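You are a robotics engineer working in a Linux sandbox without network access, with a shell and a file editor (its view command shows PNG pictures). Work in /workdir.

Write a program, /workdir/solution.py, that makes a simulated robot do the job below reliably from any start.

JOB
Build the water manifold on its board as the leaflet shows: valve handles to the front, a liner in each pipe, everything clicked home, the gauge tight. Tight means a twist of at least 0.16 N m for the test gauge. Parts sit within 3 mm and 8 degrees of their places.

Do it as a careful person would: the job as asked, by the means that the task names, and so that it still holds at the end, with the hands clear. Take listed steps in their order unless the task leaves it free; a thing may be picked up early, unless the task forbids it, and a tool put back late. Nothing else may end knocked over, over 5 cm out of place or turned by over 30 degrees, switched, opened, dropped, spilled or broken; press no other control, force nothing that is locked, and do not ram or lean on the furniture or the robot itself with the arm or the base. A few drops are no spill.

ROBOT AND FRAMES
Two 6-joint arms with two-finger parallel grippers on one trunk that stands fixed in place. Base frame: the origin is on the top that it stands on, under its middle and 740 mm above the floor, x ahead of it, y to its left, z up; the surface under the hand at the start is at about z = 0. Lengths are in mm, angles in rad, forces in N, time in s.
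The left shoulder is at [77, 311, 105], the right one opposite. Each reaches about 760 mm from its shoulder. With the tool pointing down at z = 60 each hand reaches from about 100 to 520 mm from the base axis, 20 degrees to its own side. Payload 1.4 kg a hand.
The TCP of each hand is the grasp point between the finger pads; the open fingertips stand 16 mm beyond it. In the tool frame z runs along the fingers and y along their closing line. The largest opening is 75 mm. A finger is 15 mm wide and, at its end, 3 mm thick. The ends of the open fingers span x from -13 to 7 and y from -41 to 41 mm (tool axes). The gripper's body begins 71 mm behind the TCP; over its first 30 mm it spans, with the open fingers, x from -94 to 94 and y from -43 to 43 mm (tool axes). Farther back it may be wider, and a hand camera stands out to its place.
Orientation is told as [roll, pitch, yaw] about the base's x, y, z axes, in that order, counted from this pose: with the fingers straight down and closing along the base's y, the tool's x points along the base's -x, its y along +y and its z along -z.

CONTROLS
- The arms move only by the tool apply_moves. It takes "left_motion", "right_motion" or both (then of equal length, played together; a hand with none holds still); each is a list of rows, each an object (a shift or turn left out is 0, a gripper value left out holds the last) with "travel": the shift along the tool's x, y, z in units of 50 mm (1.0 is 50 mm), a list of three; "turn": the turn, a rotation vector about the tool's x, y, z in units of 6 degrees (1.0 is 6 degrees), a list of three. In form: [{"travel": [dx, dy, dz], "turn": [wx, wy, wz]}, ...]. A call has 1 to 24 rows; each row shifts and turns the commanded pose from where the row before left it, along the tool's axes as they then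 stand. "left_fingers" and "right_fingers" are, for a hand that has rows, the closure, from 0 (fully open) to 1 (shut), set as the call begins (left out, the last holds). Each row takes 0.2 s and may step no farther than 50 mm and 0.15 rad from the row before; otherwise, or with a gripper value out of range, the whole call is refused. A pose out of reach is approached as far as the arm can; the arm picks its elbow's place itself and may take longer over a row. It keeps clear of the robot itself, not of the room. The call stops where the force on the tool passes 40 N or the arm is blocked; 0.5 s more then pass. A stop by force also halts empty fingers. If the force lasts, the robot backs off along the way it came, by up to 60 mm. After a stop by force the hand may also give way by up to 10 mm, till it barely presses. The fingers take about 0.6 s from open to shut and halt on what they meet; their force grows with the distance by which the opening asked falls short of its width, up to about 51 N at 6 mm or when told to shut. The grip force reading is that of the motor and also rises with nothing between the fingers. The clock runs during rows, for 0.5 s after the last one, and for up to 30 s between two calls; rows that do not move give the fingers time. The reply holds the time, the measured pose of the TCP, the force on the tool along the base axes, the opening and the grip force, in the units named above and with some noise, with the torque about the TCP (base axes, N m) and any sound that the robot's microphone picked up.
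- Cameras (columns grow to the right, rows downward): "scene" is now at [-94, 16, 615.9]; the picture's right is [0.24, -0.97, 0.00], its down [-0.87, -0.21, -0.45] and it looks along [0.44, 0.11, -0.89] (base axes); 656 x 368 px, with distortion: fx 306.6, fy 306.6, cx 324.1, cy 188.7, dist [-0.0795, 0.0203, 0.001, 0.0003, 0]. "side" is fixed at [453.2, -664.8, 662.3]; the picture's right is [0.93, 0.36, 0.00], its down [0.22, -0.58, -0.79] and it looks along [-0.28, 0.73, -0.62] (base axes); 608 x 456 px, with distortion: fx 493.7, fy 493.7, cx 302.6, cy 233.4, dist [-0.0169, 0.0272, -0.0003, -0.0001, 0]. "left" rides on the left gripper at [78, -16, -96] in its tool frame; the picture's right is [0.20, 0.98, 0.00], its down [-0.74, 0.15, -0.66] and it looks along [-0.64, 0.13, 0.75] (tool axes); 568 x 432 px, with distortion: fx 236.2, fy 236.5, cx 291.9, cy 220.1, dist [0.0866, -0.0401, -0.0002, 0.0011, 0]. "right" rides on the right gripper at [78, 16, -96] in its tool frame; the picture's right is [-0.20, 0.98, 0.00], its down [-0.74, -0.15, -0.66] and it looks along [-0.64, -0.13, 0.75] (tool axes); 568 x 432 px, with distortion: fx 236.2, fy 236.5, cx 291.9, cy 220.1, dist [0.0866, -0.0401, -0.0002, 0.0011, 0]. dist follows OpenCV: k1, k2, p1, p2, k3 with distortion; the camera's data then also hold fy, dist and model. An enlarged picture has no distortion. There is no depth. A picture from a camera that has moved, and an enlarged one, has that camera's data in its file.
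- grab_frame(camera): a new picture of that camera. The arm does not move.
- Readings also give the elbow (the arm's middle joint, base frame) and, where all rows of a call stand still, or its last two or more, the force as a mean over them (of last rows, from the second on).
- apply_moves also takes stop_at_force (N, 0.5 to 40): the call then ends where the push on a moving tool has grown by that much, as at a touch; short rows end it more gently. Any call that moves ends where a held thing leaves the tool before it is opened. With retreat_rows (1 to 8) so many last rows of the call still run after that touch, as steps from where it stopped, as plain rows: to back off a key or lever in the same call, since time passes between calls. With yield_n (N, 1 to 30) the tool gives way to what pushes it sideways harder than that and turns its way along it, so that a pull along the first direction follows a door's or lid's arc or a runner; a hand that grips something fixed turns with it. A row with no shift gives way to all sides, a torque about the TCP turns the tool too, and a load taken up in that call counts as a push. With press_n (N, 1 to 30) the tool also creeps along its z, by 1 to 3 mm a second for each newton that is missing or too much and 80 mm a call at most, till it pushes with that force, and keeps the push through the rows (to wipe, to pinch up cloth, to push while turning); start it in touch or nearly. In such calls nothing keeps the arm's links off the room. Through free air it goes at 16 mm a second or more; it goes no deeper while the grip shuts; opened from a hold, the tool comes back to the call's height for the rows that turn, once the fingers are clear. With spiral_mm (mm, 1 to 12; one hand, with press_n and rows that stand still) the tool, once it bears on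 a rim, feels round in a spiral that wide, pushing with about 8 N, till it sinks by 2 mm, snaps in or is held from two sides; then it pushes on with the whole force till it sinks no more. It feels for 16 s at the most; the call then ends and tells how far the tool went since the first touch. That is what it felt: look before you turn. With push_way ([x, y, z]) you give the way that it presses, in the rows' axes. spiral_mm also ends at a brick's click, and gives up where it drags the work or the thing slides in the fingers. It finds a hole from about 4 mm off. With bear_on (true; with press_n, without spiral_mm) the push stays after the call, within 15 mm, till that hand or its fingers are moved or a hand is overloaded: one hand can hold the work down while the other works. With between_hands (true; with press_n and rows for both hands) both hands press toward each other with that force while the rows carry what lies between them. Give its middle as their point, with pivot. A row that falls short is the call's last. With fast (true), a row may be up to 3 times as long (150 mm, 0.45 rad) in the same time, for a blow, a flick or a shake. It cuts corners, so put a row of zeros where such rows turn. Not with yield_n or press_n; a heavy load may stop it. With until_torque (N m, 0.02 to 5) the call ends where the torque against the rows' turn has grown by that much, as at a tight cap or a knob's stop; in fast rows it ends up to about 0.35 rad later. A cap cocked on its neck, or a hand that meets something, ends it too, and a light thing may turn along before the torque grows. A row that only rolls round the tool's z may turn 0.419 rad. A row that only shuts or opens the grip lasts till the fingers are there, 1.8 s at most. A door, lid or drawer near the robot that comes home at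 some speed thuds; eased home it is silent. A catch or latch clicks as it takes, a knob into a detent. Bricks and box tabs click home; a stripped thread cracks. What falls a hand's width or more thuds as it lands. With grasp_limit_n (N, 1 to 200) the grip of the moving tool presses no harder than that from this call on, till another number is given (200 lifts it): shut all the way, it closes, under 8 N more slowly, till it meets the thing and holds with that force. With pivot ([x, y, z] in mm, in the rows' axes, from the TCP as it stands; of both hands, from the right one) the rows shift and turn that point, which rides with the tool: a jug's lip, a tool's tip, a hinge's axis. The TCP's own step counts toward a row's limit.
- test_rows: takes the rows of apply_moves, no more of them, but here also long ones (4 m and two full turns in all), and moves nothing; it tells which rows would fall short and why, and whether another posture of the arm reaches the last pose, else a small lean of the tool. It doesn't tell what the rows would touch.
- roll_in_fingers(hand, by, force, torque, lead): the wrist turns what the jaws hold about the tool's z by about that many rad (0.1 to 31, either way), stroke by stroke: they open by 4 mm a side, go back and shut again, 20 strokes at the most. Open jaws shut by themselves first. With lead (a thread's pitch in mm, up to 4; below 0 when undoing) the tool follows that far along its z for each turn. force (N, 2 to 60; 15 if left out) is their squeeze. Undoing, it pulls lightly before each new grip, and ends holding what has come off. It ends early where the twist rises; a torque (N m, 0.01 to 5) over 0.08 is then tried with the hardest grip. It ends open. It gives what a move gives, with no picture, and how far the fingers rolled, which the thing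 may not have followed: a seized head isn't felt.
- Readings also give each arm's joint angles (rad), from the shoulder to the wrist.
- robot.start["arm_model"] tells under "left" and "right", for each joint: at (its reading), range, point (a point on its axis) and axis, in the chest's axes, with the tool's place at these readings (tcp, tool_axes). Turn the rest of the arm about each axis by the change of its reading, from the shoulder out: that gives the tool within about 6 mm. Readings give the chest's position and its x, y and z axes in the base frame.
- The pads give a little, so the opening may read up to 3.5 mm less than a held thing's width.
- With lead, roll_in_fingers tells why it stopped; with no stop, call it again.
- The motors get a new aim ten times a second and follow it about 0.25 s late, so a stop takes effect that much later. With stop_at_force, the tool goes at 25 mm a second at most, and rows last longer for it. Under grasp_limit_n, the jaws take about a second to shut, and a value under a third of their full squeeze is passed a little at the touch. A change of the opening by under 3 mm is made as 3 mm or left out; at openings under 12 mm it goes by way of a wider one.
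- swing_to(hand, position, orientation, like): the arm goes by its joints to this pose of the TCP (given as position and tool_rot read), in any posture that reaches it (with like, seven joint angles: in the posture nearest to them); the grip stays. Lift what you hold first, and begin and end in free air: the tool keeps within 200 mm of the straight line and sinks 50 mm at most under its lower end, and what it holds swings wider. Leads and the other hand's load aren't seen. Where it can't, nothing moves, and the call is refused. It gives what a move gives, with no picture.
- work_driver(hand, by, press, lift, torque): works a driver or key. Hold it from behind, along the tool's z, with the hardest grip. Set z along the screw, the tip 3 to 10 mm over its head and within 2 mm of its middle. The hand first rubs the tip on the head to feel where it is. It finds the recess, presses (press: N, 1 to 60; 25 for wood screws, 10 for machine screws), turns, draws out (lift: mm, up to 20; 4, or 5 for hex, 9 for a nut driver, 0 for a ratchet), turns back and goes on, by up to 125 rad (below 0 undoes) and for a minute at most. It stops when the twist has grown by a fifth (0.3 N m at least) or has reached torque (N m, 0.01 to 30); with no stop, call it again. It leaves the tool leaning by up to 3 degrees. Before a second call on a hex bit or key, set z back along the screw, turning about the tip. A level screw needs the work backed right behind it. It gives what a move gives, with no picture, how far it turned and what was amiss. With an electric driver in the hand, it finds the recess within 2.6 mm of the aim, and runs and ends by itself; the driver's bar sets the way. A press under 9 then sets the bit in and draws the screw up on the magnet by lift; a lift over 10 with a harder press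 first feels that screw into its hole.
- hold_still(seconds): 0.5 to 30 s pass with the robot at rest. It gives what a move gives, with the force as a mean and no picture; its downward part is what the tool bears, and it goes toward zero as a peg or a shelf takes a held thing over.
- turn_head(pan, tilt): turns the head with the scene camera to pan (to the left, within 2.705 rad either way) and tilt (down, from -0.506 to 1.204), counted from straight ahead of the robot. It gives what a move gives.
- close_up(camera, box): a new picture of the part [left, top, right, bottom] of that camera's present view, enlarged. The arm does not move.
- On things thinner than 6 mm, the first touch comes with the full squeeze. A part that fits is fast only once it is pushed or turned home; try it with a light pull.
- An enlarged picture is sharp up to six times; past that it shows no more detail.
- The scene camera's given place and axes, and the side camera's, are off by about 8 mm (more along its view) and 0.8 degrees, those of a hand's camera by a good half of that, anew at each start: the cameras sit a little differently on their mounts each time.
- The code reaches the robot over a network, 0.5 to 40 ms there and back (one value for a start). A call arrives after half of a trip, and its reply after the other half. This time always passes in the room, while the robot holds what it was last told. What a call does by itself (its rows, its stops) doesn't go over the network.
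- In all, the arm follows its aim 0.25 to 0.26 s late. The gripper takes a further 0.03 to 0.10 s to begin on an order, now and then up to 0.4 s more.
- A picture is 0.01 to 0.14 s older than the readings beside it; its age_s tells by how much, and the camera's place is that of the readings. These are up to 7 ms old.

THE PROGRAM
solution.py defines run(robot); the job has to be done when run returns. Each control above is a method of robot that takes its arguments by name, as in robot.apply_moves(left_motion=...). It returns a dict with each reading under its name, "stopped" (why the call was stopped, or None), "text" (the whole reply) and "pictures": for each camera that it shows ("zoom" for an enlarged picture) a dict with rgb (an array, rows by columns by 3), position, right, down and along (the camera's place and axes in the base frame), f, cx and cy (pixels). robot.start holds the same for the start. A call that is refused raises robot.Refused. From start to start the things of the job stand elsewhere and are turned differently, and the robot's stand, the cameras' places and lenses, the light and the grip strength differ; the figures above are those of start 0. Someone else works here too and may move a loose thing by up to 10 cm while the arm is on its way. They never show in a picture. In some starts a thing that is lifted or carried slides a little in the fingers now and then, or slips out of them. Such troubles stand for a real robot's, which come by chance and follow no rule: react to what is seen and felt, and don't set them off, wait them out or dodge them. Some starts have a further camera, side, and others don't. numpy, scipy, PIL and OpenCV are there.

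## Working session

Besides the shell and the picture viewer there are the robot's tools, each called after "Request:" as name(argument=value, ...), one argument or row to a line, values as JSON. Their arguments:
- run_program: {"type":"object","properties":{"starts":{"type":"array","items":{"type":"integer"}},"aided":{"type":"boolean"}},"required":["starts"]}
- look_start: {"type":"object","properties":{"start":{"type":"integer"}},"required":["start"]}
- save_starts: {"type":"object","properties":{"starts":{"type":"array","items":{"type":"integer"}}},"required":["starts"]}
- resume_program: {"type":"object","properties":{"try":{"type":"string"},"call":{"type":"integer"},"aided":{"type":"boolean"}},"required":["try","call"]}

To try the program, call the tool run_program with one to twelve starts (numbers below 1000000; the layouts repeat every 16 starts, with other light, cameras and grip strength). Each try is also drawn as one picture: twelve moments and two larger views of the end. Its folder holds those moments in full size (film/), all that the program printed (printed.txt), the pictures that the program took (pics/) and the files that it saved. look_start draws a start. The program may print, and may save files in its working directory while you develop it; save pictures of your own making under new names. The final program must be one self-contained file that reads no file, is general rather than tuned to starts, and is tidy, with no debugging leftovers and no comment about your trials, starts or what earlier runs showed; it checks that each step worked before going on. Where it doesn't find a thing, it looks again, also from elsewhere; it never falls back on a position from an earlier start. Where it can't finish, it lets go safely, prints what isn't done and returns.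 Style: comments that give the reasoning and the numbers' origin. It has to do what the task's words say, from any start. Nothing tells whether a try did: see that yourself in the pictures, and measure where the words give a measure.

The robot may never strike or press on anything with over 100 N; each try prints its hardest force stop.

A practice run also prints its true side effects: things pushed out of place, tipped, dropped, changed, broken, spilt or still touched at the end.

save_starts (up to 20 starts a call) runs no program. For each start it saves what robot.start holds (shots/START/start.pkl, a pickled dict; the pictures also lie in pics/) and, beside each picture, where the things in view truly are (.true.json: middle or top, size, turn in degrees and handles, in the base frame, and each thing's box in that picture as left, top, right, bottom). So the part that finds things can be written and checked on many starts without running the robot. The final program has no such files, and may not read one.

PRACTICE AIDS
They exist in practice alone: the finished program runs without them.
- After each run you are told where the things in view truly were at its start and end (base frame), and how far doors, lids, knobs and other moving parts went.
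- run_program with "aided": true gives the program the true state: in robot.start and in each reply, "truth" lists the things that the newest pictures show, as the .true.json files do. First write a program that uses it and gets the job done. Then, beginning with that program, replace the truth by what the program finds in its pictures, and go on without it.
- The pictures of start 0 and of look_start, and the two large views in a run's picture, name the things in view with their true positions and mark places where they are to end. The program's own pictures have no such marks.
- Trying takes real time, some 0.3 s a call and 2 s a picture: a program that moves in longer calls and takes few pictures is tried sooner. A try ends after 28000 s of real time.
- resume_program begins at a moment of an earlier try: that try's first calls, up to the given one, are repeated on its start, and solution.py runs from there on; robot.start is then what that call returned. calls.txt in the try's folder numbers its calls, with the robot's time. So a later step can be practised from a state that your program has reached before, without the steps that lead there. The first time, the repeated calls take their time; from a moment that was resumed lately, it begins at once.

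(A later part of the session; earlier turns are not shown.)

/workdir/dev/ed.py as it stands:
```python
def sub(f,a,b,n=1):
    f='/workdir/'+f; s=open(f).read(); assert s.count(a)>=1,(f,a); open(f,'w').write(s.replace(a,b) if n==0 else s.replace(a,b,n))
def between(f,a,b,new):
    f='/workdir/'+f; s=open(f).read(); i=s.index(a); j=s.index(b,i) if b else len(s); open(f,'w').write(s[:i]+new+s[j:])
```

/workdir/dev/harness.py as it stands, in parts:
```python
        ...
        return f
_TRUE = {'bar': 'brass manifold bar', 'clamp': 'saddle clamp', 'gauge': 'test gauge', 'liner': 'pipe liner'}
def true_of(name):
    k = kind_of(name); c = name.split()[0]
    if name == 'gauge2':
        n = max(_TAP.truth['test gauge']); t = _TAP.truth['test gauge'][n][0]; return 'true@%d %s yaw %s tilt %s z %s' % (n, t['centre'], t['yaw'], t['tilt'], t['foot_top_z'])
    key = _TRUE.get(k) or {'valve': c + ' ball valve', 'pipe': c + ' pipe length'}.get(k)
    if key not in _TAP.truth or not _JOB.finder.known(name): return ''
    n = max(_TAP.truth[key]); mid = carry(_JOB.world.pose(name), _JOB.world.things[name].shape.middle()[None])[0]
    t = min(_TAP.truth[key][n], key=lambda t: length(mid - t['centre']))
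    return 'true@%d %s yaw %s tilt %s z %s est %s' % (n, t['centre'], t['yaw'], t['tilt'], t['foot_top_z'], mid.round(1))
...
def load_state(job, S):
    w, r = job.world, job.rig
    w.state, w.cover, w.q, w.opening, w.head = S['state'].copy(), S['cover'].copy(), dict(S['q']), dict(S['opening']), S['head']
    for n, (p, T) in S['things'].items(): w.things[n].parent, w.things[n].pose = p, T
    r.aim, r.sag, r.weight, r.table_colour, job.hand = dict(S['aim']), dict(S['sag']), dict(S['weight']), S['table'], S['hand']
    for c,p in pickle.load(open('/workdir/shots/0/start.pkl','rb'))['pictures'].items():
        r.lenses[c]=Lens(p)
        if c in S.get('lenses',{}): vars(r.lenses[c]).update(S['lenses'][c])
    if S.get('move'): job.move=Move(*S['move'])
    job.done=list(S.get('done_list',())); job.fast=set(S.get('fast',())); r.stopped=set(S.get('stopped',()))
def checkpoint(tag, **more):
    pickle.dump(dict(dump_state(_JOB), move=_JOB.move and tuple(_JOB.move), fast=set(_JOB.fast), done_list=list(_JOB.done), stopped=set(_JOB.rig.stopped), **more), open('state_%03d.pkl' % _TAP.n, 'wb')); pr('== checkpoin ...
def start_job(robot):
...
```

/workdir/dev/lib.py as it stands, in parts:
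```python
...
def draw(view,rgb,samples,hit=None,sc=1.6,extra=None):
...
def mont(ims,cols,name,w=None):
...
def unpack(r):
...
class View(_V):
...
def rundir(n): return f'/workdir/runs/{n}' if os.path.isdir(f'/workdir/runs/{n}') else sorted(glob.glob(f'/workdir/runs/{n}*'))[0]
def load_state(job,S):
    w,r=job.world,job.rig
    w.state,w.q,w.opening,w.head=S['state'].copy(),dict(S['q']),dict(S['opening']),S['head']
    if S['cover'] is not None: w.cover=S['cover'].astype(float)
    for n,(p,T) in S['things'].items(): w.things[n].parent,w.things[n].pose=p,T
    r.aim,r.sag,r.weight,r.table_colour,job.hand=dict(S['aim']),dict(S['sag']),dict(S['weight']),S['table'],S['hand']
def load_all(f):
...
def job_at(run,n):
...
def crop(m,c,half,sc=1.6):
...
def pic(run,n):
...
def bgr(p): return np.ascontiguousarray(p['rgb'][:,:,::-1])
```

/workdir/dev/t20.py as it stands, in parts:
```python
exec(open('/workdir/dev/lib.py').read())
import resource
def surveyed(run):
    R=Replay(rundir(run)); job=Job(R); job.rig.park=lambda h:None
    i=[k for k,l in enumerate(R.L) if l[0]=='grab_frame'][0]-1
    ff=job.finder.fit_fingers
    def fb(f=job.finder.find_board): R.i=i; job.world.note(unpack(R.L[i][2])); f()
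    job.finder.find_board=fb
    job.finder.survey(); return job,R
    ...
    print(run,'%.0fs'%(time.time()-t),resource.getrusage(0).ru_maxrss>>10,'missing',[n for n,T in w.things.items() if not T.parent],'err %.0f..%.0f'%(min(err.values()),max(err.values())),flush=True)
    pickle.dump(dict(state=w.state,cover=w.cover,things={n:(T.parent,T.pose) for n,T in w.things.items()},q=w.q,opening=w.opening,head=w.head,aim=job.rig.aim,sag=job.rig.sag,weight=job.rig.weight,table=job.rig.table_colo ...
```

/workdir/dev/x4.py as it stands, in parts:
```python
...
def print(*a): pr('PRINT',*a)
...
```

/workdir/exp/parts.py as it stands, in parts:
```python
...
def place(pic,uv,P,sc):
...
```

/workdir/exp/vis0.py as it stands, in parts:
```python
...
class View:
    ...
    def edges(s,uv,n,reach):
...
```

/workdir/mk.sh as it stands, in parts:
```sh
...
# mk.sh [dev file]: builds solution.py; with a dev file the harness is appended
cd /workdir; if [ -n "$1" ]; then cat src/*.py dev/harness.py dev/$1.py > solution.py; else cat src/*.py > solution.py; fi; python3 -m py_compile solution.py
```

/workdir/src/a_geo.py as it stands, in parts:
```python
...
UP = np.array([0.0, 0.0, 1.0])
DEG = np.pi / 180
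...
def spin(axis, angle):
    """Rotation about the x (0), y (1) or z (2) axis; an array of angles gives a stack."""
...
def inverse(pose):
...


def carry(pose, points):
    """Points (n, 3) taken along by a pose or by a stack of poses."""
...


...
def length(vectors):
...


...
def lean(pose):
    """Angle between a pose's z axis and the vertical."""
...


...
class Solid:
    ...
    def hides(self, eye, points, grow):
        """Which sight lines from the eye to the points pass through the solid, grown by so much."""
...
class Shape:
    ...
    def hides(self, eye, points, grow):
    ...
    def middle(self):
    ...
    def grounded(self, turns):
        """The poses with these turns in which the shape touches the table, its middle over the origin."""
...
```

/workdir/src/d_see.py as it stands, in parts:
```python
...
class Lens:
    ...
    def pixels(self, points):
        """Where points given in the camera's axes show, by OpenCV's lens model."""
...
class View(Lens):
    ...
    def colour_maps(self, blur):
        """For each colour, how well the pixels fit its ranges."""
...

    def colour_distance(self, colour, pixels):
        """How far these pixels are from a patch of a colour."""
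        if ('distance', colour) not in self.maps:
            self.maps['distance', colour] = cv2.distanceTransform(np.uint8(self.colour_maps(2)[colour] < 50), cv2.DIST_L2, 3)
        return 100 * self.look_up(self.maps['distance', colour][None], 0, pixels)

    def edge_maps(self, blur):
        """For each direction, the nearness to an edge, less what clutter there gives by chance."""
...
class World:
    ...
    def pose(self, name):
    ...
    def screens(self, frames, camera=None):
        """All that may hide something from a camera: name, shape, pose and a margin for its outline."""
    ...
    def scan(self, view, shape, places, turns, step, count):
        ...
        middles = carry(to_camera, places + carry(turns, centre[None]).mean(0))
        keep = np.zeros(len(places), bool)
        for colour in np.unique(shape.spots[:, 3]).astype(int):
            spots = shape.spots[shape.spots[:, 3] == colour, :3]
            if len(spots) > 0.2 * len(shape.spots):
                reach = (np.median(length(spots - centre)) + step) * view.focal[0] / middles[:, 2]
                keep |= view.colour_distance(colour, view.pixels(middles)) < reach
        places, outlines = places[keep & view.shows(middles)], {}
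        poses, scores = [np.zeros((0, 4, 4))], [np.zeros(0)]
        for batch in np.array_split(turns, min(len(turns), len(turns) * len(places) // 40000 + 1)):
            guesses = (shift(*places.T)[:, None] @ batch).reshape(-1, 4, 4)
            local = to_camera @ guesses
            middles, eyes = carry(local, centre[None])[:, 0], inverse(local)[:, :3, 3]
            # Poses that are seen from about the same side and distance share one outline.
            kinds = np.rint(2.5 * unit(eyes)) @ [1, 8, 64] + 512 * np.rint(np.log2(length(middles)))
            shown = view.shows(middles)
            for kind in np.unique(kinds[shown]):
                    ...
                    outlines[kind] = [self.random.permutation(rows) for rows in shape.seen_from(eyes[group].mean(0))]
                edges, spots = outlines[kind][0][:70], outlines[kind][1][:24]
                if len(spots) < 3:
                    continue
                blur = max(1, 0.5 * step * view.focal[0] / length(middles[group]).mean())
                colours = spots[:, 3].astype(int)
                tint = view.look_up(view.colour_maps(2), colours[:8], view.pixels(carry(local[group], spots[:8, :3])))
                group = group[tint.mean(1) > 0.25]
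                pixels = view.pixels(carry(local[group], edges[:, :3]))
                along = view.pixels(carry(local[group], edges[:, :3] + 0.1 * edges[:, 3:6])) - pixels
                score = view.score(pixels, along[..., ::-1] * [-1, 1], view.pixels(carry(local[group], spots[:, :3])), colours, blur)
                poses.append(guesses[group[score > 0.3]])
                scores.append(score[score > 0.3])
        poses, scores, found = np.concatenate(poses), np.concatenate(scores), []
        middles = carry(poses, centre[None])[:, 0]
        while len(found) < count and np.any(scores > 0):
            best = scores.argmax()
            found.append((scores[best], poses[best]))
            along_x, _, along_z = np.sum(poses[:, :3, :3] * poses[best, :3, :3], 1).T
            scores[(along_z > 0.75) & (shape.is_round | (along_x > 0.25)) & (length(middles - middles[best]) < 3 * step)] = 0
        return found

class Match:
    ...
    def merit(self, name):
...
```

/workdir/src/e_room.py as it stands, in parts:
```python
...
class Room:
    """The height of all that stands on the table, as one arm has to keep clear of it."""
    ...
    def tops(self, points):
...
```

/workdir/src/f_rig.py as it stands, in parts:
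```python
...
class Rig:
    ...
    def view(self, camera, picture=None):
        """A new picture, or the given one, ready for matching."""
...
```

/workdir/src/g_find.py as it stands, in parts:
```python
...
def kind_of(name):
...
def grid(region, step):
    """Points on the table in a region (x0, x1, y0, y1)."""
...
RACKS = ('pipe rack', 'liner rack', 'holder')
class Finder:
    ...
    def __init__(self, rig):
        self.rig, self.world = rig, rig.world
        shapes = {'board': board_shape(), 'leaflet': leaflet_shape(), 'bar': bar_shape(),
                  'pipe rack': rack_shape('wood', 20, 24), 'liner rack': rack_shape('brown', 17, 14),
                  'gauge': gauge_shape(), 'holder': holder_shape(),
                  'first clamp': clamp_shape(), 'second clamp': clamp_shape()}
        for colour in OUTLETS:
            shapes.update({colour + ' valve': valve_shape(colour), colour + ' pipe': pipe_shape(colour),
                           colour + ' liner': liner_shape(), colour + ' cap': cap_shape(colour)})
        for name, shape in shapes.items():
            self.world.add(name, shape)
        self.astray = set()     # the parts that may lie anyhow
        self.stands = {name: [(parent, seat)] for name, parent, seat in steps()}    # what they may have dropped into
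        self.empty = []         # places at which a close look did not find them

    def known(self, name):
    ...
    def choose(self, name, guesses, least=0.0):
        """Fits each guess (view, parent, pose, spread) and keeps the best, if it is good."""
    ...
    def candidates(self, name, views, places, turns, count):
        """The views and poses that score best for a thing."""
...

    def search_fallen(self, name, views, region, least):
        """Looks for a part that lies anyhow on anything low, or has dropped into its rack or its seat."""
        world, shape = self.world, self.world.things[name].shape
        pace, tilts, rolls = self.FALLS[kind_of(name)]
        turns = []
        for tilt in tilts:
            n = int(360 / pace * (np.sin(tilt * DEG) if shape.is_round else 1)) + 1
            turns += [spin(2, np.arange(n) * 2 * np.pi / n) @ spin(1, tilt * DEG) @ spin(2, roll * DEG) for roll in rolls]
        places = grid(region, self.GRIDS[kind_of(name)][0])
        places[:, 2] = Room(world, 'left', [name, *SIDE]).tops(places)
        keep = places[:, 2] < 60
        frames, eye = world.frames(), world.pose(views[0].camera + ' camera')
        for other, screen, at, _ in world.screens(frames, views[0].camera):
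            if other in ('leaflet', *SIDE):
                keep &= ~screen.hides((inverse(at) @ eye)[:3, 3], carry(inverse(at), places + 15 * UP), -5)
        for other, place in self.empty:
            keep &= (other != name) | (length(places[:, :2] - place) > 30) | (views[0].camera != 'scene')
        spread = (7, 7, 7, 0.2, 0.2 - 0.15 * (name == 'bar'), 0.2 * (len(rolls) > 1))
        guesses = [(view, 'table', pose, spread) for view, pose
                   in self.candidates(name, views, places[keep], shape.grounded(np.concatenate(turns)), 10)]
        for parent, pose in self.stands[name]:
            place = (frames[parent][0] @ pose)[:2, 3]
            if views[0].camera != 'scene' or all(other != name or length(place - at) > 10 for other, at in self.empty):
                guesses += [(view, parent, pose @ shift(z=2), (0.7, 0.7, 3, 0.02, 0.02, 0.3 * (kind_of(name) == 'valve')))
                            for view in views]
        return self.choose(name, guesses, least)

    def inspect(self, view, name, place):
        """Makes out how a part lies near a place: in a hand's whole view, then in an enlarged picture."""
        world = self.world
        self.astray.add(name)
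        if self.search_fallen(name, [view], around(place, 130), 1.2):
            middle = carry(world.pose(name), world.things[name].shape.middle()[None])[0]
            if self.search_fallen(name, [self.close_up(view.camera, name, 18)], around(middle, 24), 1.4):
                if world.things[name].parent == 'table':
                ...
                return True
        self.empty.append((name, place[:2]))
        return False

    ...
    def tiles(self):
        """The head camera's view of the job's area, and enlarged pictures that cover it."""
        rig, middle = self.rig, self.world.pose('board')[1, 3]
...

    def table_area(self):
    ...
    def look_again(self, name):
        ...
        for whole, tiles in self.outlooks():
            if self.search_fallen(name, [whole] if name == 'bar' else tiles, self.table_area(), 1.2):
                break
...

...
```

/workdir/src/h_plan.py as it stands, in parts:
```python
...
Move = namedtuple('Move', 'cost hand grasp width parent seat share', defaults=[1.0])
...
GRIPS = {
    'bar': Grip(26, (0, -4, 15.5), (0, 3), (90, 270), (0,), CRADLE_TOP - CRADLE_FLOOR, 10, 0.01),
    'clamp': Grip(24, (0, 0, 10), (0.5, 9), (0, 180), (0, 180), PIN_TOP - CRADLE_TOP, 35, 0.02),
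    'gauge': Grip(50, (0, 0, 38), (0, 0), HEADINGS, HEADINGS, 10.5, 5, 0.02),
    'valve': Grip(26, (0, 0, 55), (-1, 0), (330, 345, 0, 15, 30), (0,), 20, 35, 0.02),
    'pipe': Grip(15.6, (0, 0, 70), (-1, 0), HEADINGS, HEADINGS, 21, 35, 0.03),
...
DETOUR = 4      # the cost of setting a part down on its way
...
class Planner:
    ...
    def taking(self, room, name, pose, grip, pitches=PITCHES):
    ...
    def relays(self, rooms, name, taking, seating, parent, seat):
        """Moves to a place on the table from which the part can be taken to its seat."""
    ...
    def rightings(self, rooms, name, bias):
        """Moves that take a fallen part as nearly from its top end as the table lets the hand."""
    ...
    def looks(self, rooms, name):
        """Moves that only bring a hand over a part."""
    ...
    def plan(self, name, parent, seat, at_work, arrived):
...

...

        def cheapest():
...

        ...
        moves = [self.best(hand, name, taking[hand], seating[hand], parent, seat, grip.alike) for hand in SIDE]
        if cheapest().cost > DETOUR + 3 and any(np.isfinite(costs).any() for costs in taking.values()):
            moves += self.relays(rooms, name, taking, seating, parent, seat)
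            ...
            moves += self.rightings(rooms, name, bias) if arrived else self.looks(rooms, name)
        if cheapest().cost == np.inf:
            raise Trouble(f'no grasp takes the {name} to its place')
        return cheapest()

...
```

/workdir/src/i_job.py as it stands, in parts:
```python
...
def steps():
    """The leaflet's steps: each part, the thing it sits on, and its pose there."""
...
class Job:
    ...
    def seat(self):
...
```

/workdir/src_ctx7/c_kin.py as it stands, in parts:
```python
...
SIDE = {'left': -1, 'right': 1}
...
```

```bash
cd /workdir && cat > /tmp/e5.py <<'EOF'
import sys; sys.path.insert(0,'/workdir/dev')
from ed import *
f='src/g_find.py'
sub(f,"        self.empty = []         # places at which a close look did not find them\n","        self.empty = {name: [] for name in self.stands}     # where a close look did not find them\n")
between(f,"    def search_fallen(","    def inspect(",'''    def search_fallen(self, name, views, region, least, empty=()):
        """Looks for a part that lies anyhow on anything low, or has dropped into its rack or its seat."""
        world, shape = self.world, self.world.things[name].shape
        pace, tilts, rolls = self.FALLS[kind_of(name)]
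        turns = []
        for tilt in tilts:
            n = int(360 / pace * (np.sin(tilt * DEG) if shape.is_round else 1)) + 1
            turns += [spin(2, np.arange(n) * 2 * np.pi / n) @ spin(1, tilt * DEG) @ spin(2, roll * DEG) for roll in rolls]
        places = grid(region, self.GRIDS[kind_of(name)][0])
        places[:, 2] = Room(world, 'left', [name, *SIDE]).tops(places)
        keep = (places[:, 2] < 60) & np.all([length(places[:, :2] - place) > 30 for place in empty], 0)
        frames, camera = world.frames(), views[0].camera
        for other, screen, at, _ in world.screens(frames, camera):
            if other in ('leaflet', *SIDE):
                keep &= ~screen.hides((inverse(at) @ frames[camera + ' camera'][0])[:3, 3], carry(inverse(at), places + 15 * UP), -5)
        spread = (7, 7, 7, 0.05 if name == 'bar' else 0.2, 0.2, 0.2 * (len(rolls) > 1))
        guesses = [(view, 'table', pose, spread) for view, pose
                   in self.candidates(name, views, places[keep], shape.grounded(np.concatenate(turns)), 10)]
        spread = (0.7, 0.7, 3, 0.02, 0.02, 0.3 * (kind_of(name) == 'valve'))
        guesses += [(view, parent, pose, spread) for parent, pose in self.stands[name] for view in views
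                    if parent in frames and all(length((frames[parent][0] @ pose)[:2, 3] - place) > 15 for place in empty)]
        return self.choose(name, guesses, least)

''')
sub(f,"self.empty.append((name, place[:2]))","self.empty[name].append(place[:2])")
sub(f,"self.table_area(), 1.2):","self.table_area(), 1.2, self.empty[name]):")
f='src/h_plan.py'
between(f,"        if cheapest().cost > DETOUR + 3 and","        if cheapest().cost == np.inf:\n",'''        if world.things[name].parent != parent:
            if cheapest().cost > DETOUR + 3 and any(np.isfinite(costs).any() for costs in taking.values()):
                moves += self.relays(rooms, name, taking, seating, parent, seat)
            if cheapest().cost == np.inf:
                # From afar a part's pose may be misjudged, so the hand first goes to look.
                moves += self.rightings(rooms, name, bias) if arrived else self.looks(rooms, name)
''')
f='dev/harness.py'
sub(f,"    for n, (p, T) in S['things'].items(): w.things[n].parent, w.things[n].pose = p, T\n","    for n, (p, T) in S['things'].items(): w.things[n].parent, w.things[n].pose, w.things[n].slot = p, T, S['slots'][n]\n    if 'astray' in S: job.finder.astray, job.finder.stands, job.finder.empty, job.origin = S['astray']\n")
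sub(f,"    if S.get('move'): job.move=Move(*S['move'])\n","    if S.get('move'): m=list(S['move']); job.move=Move(*(m if len(m)==7 else m[:3]+[GRIPS[kind_of(S['name'])].width]+m[3:]))\n")
sub(f,"stopped=set(_JOB.rig.stopped),","stopped=set(_JOB.rig.stopped), astray=(_JOB.finder.astray,_JOB.finder.stands,_JOB.finder.empty,_JOB.origin),")
f='dev/lib.py'
sub(f,"    for n,(p,T) in S['things'].items(): w.things[n].parent,w.things[n].pose=p,T\n","    for n,(p,T) in S['things'].items(): w.things[n].parent,w.things[n].pose,w.things[n].slot=p,T,S.get('slots',{}).get(n,w.things[n].slot)\n    if 'astray' in S: job.finder.astray,job.finder.stands,job.finder.empty,job.origin=S['astray']\n")
sub('dev/t20.py',"q=w.q,","slots={n:T.slot for n,T in w.things.items()},q=w.q,")
EOF
python3 /tmp/e5.py; cat > dev/t21.py <<'EOF'
exec(open('/workdir/dev/lib.py').read())
TRUE={'bar':'brass manifold bar','clamp':'saddle clamp','gauge':'test gauge','liner':'pipe liner'}
def key(n): k=kind_of(n); c=n.split()[0]; return TRUE.get(k) or {'valve':c+' ball valve','pipe':c+' pipe length'}.get(k)
run,n=sys.argv[1],int(sys.argv[2]); job,S,L=job_at(run,n); w,F=job.world,job.finder
S0=pickle.load(open(rundir(run)+'/surveyed.pkl','rb'))
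for nm,(p,T) in S0['things'].items():
    if p in RACKS: F.stands[nm].append((p,T))
tiles=[View('scene',unpack(L[i][2])['pictures']['zoom'],job.rig.table_colour['scene']) for i in range(n-5,n+1)]
whole=View('scene',unpack(L[n-6][2])['pictures']['scene'],job.rig.table_colour['scene'])
tr=[x for i in range(n-6,n+1) for x in L[i][2].get('truth') or []]
last={}
acc=w.accept
def a(m): acc(m); last['m']=m
w.accept=a
fit=w.fit
def f(v,names): m=fit(v,names); m.view=v; return m
w.fit=f
ims=[]
for name,_,_ in steps():
    if F.known(name) and not (len(sys.argv)>3 and name in sys.argv[3:]): continue
    if len(sys.argv)>3 and name not in sys.argv[3:]: continue
    t=time.time(); ok=F.search_fallen(name,[whole] if name=='bar' else tiles,F.table_area(),1.2); o=''
    if ok:
        m=last['m']; T=w.pose(name); mid=carry(T,w.things[name].shape.middle()[None])[0]
        o='%s %s tilt %.0f merit %.2f (%d/%d/%d)'%(w.things[name].parent,mid.round(),lean(T)/DEG,m.merit(name),100*m.shown[name],100*m.edges[name],100*m.colour[name])
        ts=[x for x in tr if x['name']==key(name)]
        if ts: x=min(ts,key=lambda x:length(mid-x['centre'])); o+=' err %s true tilt %s'%((mid-x['centre']).round(),x['tilt'])
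        im=crop(draw(m.view,m.view.raw,m.samples,m.hit,2.5),m.samples.pixels.mean(0),55,2.5); cv2.putText(im,name,(3,14),0,.5,(0,255,255),1); ims.append(im)
    print(name,'%.0fs'%(time.time()-t),o,flush=True)
mont(ims,7,f'/workdir/view/f_{run}.png',250)
EOF
export OMP_NUM_THREADS=1; python3 dev/t20.py 032_start3; (python3 dev/t21.py 032_start3 249 > /tmp/a.txt 2>&1 &  python3 dev/t21.py 032_start5 229; wait); cat /tmp/a.txt
```

```text
bar 5s table [391. 181.  27.] tilt 2 merit 1.84 (100/88/73) err [10. -8.  1.] true tilt 0
first clamp 49s table [428. 395.   6.] tilt 1 merit 2.02 (100/94/98) err [15. -7. -3.] true tilt 0
second clamp 50s table [289. 450.   9.] tilt 0 merit 1.83 (100/78/92) err [14. -7. -0.] true tilt 0
gauge 33s table [323. 581.  17.] tilt 178 merit 1.68 (100/66/86) err [18. -4. -6.] true tilt 180
red valve 22s table [287. 494.  11.] tilt 89 merit 1.81 (100/85/82) err [13. -8. -1.] true tilt 90
blue valve 19s table [345. 486.   9.] tilt 89 merit 1.84 (92/85/86) err [ 20.  -0. -11.] true tilt 91
white valve 161s table [198. 383.  16.] tilt 92 merit 1.66 (99/82/50) err [15. -5. -3.] true tilt 90
orange valve 19s table [333. 472.  28.] tilt 97 merit 1.52 (100/70/55) err [220. 133.  -6.] true tilt 174
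red pipe 5s table [225. -76.   4.] tilt 92 merit 1.82 (96/81/86) err [10. -8. -4.] true tilt 90
blue pipe 5s table [ 300. -189.   20.] tilt 90 merit 1.90 (100/86/87) err [  9. -10.  -2.] true tilt 90
white pipe 101s pipe rack [ 368. -136.   50.] tilt 1 merit 1.83 (81/87/97) err [ 8. -9.  2.] true tilt 0
orange pipe 4s table [ 466. -202.    8.] tilt 90 merit 1.84 (100/83/83) err [  6. -10.   0.] true tilt 90
red liner 28s table [281.  24.  30.] tilt 162 merit 1.78 (100/71/94) err [10. -9.  2.] true tilt 180
blue liner 29s table [ 350. -170.   40.] tilt 5 merit 1.59 (100/54/95) err [62. -4. 21.] true tilt 60
white liner 31s table [ 372. -192.   29.] tilt 53 merit 1.47 (83/51/95) err [ 84. -26.  10.] true tilt 60
Still running in the background as job /tmp/bash_jobs.1000/86ab14921fc8 (pid 8749).Traceback (most recent call last):
  File "/workdir/dev/t20.py", line 12, in <module>
    t=time.time(); job,R=surveyed(run); w=job.world
                         ~~~~~~~~^^^^^
  File "/workdir/dev/t20.py", line 9, in surveyed
    job.finder.survey(); return job,R
    ~~~~~~~~~~~~~~~~~^^
  File "/workdir/src/g_find.py", line 266, in survey
    for whole, tiles in self.outlooks():
                        ~~~~~~~~~~~~~^^
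  File "/workdir/src/g_find.py", line 253, in outlooks
    self.rig.park(hand, stance)
    ~~~~~~~~~~~~~^^^^^^^^^^^^^^
TypeError: surveyed.<locals>.<lambda>() takes 1 positional argument but 2 were given
```

```bash
cd /workdir && kill -- -$(cat /tmp/bash_jobs.1000/86ab14921fc8/pid); sed -i 's/job.rig.park=lambda h:None/job.rig.park=lambda *h:None/' dev/t20.py && cat > /tmp/e6.py <<'EOF'
import sys; sys.path.insert(0,'/workdir/dev')
from ed import *
f='src/d_see.py'
between(f,"    def colour_distance(","        return 100 * self.look_up",'''    def colour_distance(self, colour, pixels):
        """How far these pixels are from a patch of a colour with a sharp outline."""
        if ('distance', colour) not in self.maps:
            there = (self.colour_maps(2)[colour] > 50) & (self.edge_maps(2).max(0) > 30)
            self.maps['distance', colour] = cv2.distanceTransform(np.uint8(~there), cv2.DIST_L2, 3)
''')
between(f,"                pixels = view.pixels(carry(local[group], edges[:, :3]))\n","                poses.append(",'''                for few, least in ((14, 0.25), (70, 0.3)):
                    pixels = view.pixels(carry(local[group], edges[:few, :3]))
                    along = view.pixels(carry(local[group], edges[:few, :3] + 0.1 * edges[:few, 3:6])) - pixels
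                    score = view.score(pixels, along[..., ::-1] * [-1, 1],
                                       view.pixels(carry(local[group], spots[:few // 3, :3])), colours[:few // 3], blur)
                    least = max(least, 0.5 * max(top, score.max(initial=0)))
                    group, score = group[score > least], score[score > least]
                top = max(top, score.max(initial=0))
''')
sub(f,"                poses.append(guesses[group[score > 0.3]])\n                scores.append(score[score > 0.3])\n","                poses.append(guesses[group])\n                scores.append(score)\n")
sub(f,"poses, scores = [np.zeros((0, 4, 4))], [np.zeros(0)]","poses, scores, top = [np.zeros((0, 4, 4))], [np.zeros(0)], 0")
EOF
python3 /tmp/e6.py; export OMP_NUM_THREADS=1; (timeout 500 python3 dev/t21.py 032_start5 229 > /tmp/a.txt 2>&1 & python3 dev/t20.py 032_start3; timeout 450 python3 dev/t21.py 032_start3 249 ; wait); cat /tmp/a.txt
```

```text
032_start3 30s 424 missing [] err 1..8
bar 5s table [384. 186.  24.] tilt 1 merit 1.80 (100/84/70) err [ 3. -4. -2.] true tilt 0
first clamp 24s table [450. 398.  12.] tilt 1 merit 2.07 (100/98/98) err [ 1. -6.  3.] true tilt 0
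second clamp 24s table [407. 466.   9.] tilt 1 merit 2.05 (100/96/98) err [ 4. -4.  0.] true tilt 0
gauge 19s table [395. 561.  35.] tilt 12 merit 1.70 (87/71/97) err [ 2. -7.  3.] true tilt 13
red valve 18s table [182. 424.  28.] tilt 0 merit 1.96 (100/93/89) err [ 7.  1. -5.] true tilt 0
blue valve 19s table [171. 517.   8.] tilt 90 merit 1.83 (100/85/85) err [ 6.  0. -4.] true tilt 90
white valve 92s table [272. 378.  30.] tilt 0 merit 1.98 (100/95/86) err [ 5. -2. -3.] true tilt 0
orange valve 23s table [327. 145.  31.] tilt 0 merit 1.88 (94/88/87) err [ 5. -3. -2.] true tilt 0
red pipe 3s table [ 593. -307.   34.] tilt 52 merit 1.60 (100/59/83) err [-28.  12.  26.] true tilt 90
blue pipe 3s table [ 475. -225.    8.] tilt 90 merit 1.93 (100/84/97) err [ 1. -4. -0.] true tilt 90
white pipe 66s table [369. -79.  13.] tilt 74 merit 1.76 (94/79/89) err [ 10.  -4. -11.] true tilt 66
orange pipe 6s table [ 302. -219.   32.] tilt 111 merit 1.75 (97/73/88) err [-11.  -4.   4.] true tilt 98
blue liner 26s table [375. 534.  35.] tilt 156 merit 1.70 (100/64/95) err [281. 493.  28.] true tilt 84
white liner 27s table [249. 269.  28.] tilt 108 merit 1.70 (91/68/97) err [155. 228.  21.] true tilt 84
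orange liner 28s table [286.  -1.  29.] tilt 88 merit 1.56 (52/77/95) err [17. 62. 22.] true tilt 84
red cap 2s table [ 180. -120.    1.] tilt 69 merit 1.77 (100/75/93)
blue cap 2s table [463. -21.   9.] tilt 90 merit 1.70 (70/83/92)
white cap 38s table [335.  47.  12.] tilt 180 merit 1.70 (98/88/47)
orange cap 4s table [ 320. -119.   23.] tilt 144 merit 1.62 (79/78/78)
bar 5s table [391. 181.  27.] tilt 2 merit 1.84 (100/88/73) err [10. -8.  1.] true tilt 0
first clamp 26s table [428. 395.   6.] tilt 1 merit 2.02 (100/94/98) err [15. -7. -3.] true tilt 0
second clamp 26s table [289. 450.   8.] tilt 1 merit 1.85 (100/79/92) err [14. -7. -1.] true tilt 0
gauge 18s table [323. 581.  17.] tilt 178 merit 1.67 (100/66/86) err [18. -4. -6.] true tilt 180
red valve 16s table [287. 493.  12.] tilt 89 merit 1.81 (100/86/78) err [13. -9. -0.] true tilt 90
blue valve 15s table [346. 486.   9.] tilt 89 merit 1.83 (92/85/86) err [ 21.  -0. -11.] true tilt 91
white valve 91s table [484.  17.  41.] tilt 89 merit 1.66 (94/77/70) err [ 301. -371.   22.] true tilt 90
orange valve 18s 
red pipe 4s table [226. -76.   4.] tilt 91 merit 1.81 (96/80/86) err [11. -8. -4.] true tilt 90
blue pipe 3s table [ 301. -188.   21.] tilt 90 merit 1.89 (100/87/85) err [10. -9. -1.] true tilt 90
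white pipe 57s pipe rack [ 369. -136.   50.] tilt 1 merit 1.83 (81/87/97) err [ 9. -9.  2.] true tilt 0
orange pipe 4s table [ 468. -202.    8.] tilt 90 merit 1.84 (100/83/83) err [  8. -10.  -0.] true tilt 90
red liner 27s table [281.  24.  30.] tilt 162 merit 1.79 (100/72/94) err [10. -9.  2.] true tilt 180
blue liner 27s table [ 361. -173.   34.] tilt 44 merit 1.57 (100/51/95) err [73. -7. 15.] true tilt 60
white liner 28s table [ 351. -250.   39.] tilt 5 merit 1.55 (100/50/94) err [ 63. -84.  20.] true tilt 60
orange liner 28s table [ 357. -212.   35.] tilt 16 merit 1.57 (100/51/96) err [ 69. -46.  16.] true tilt 60
orange cap 3s table [ 53. 162.  11.] tilt 107 merit 1.71 (100/66/94)bash: kill: (-8749) - No such process
```

```bash
cd /workdir && cat > /tmp/v.py <<'EOF'
exec(open('/workdir/dev/lib.py').read())
ims=[]
for run,n in (('032_start3',249),('032_start5',229)):
    for k in (0,4):
        a,b=pic(run,8+k),pic(run,n-5+k)
        def KR(p): return np.array([[p['f'],0,p['cx']],[0,p['f'],p['cy']],[0,0,1]])@np.array([p['right'],p['down'],p['along']])
        H=KR(b)@np.linalg.inv(KR(a)); old=cv2.warpPerspective(a['rgb'],H,b['rgb'].shape[1::-1])
        d=abs(np.log(cv2.GaussianBlur(old,(0,0),1.2)+50.)-np.log(cv2.GaussianBlur(b['rgb'],(0,0),1.2)+50.)).max(2)
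        print(np.round(H/H[2,2],3).ravel(),np.percentile(d,[50,80,90]),a['right'],np.array(a['position'])-b['position'])
        ims+=[bgr(b),cv2.cvtColor(np.uint8(np.clip(d*700,0,255)),cv2.COLOR_GRAY2BGR)]
mont(ims,2,'/workdir/view/m.png',656)
EOF
python3 /tmp/v.py
```

```text
[ 1.004  0.006 -2.089 -0.005  1.001 -1.502  0.    -0.     1.   ] [0.015 0.049 0.142] [ 0.342 -0.94   0.   ] [-0.2  0.6  0. ]
[ 1.007  0.006 -5.793 -0.006  1.007 -3.206  0.    -0.     1.   ] [0.011 0.04  0.118] [ 0.342 -0.94   0.   ] [-0.2  0.6  0. ]
[ 0.999  0.008  6.49  -0.008  0.995 -7.639  0.    -0.     1.   ] [0.012 0.057 0.263] [ 0.338 -0.941  0.   ] [-0.3  0.7  0. ]
[ 1.025  0.009 -8.664 -0.009  1.026 -9.811  0.    -0.     1.   ] [0.007 0.028 0.081] [ 0.338 -0.941  0.   ] [-0.3  0.7  0. ]
```

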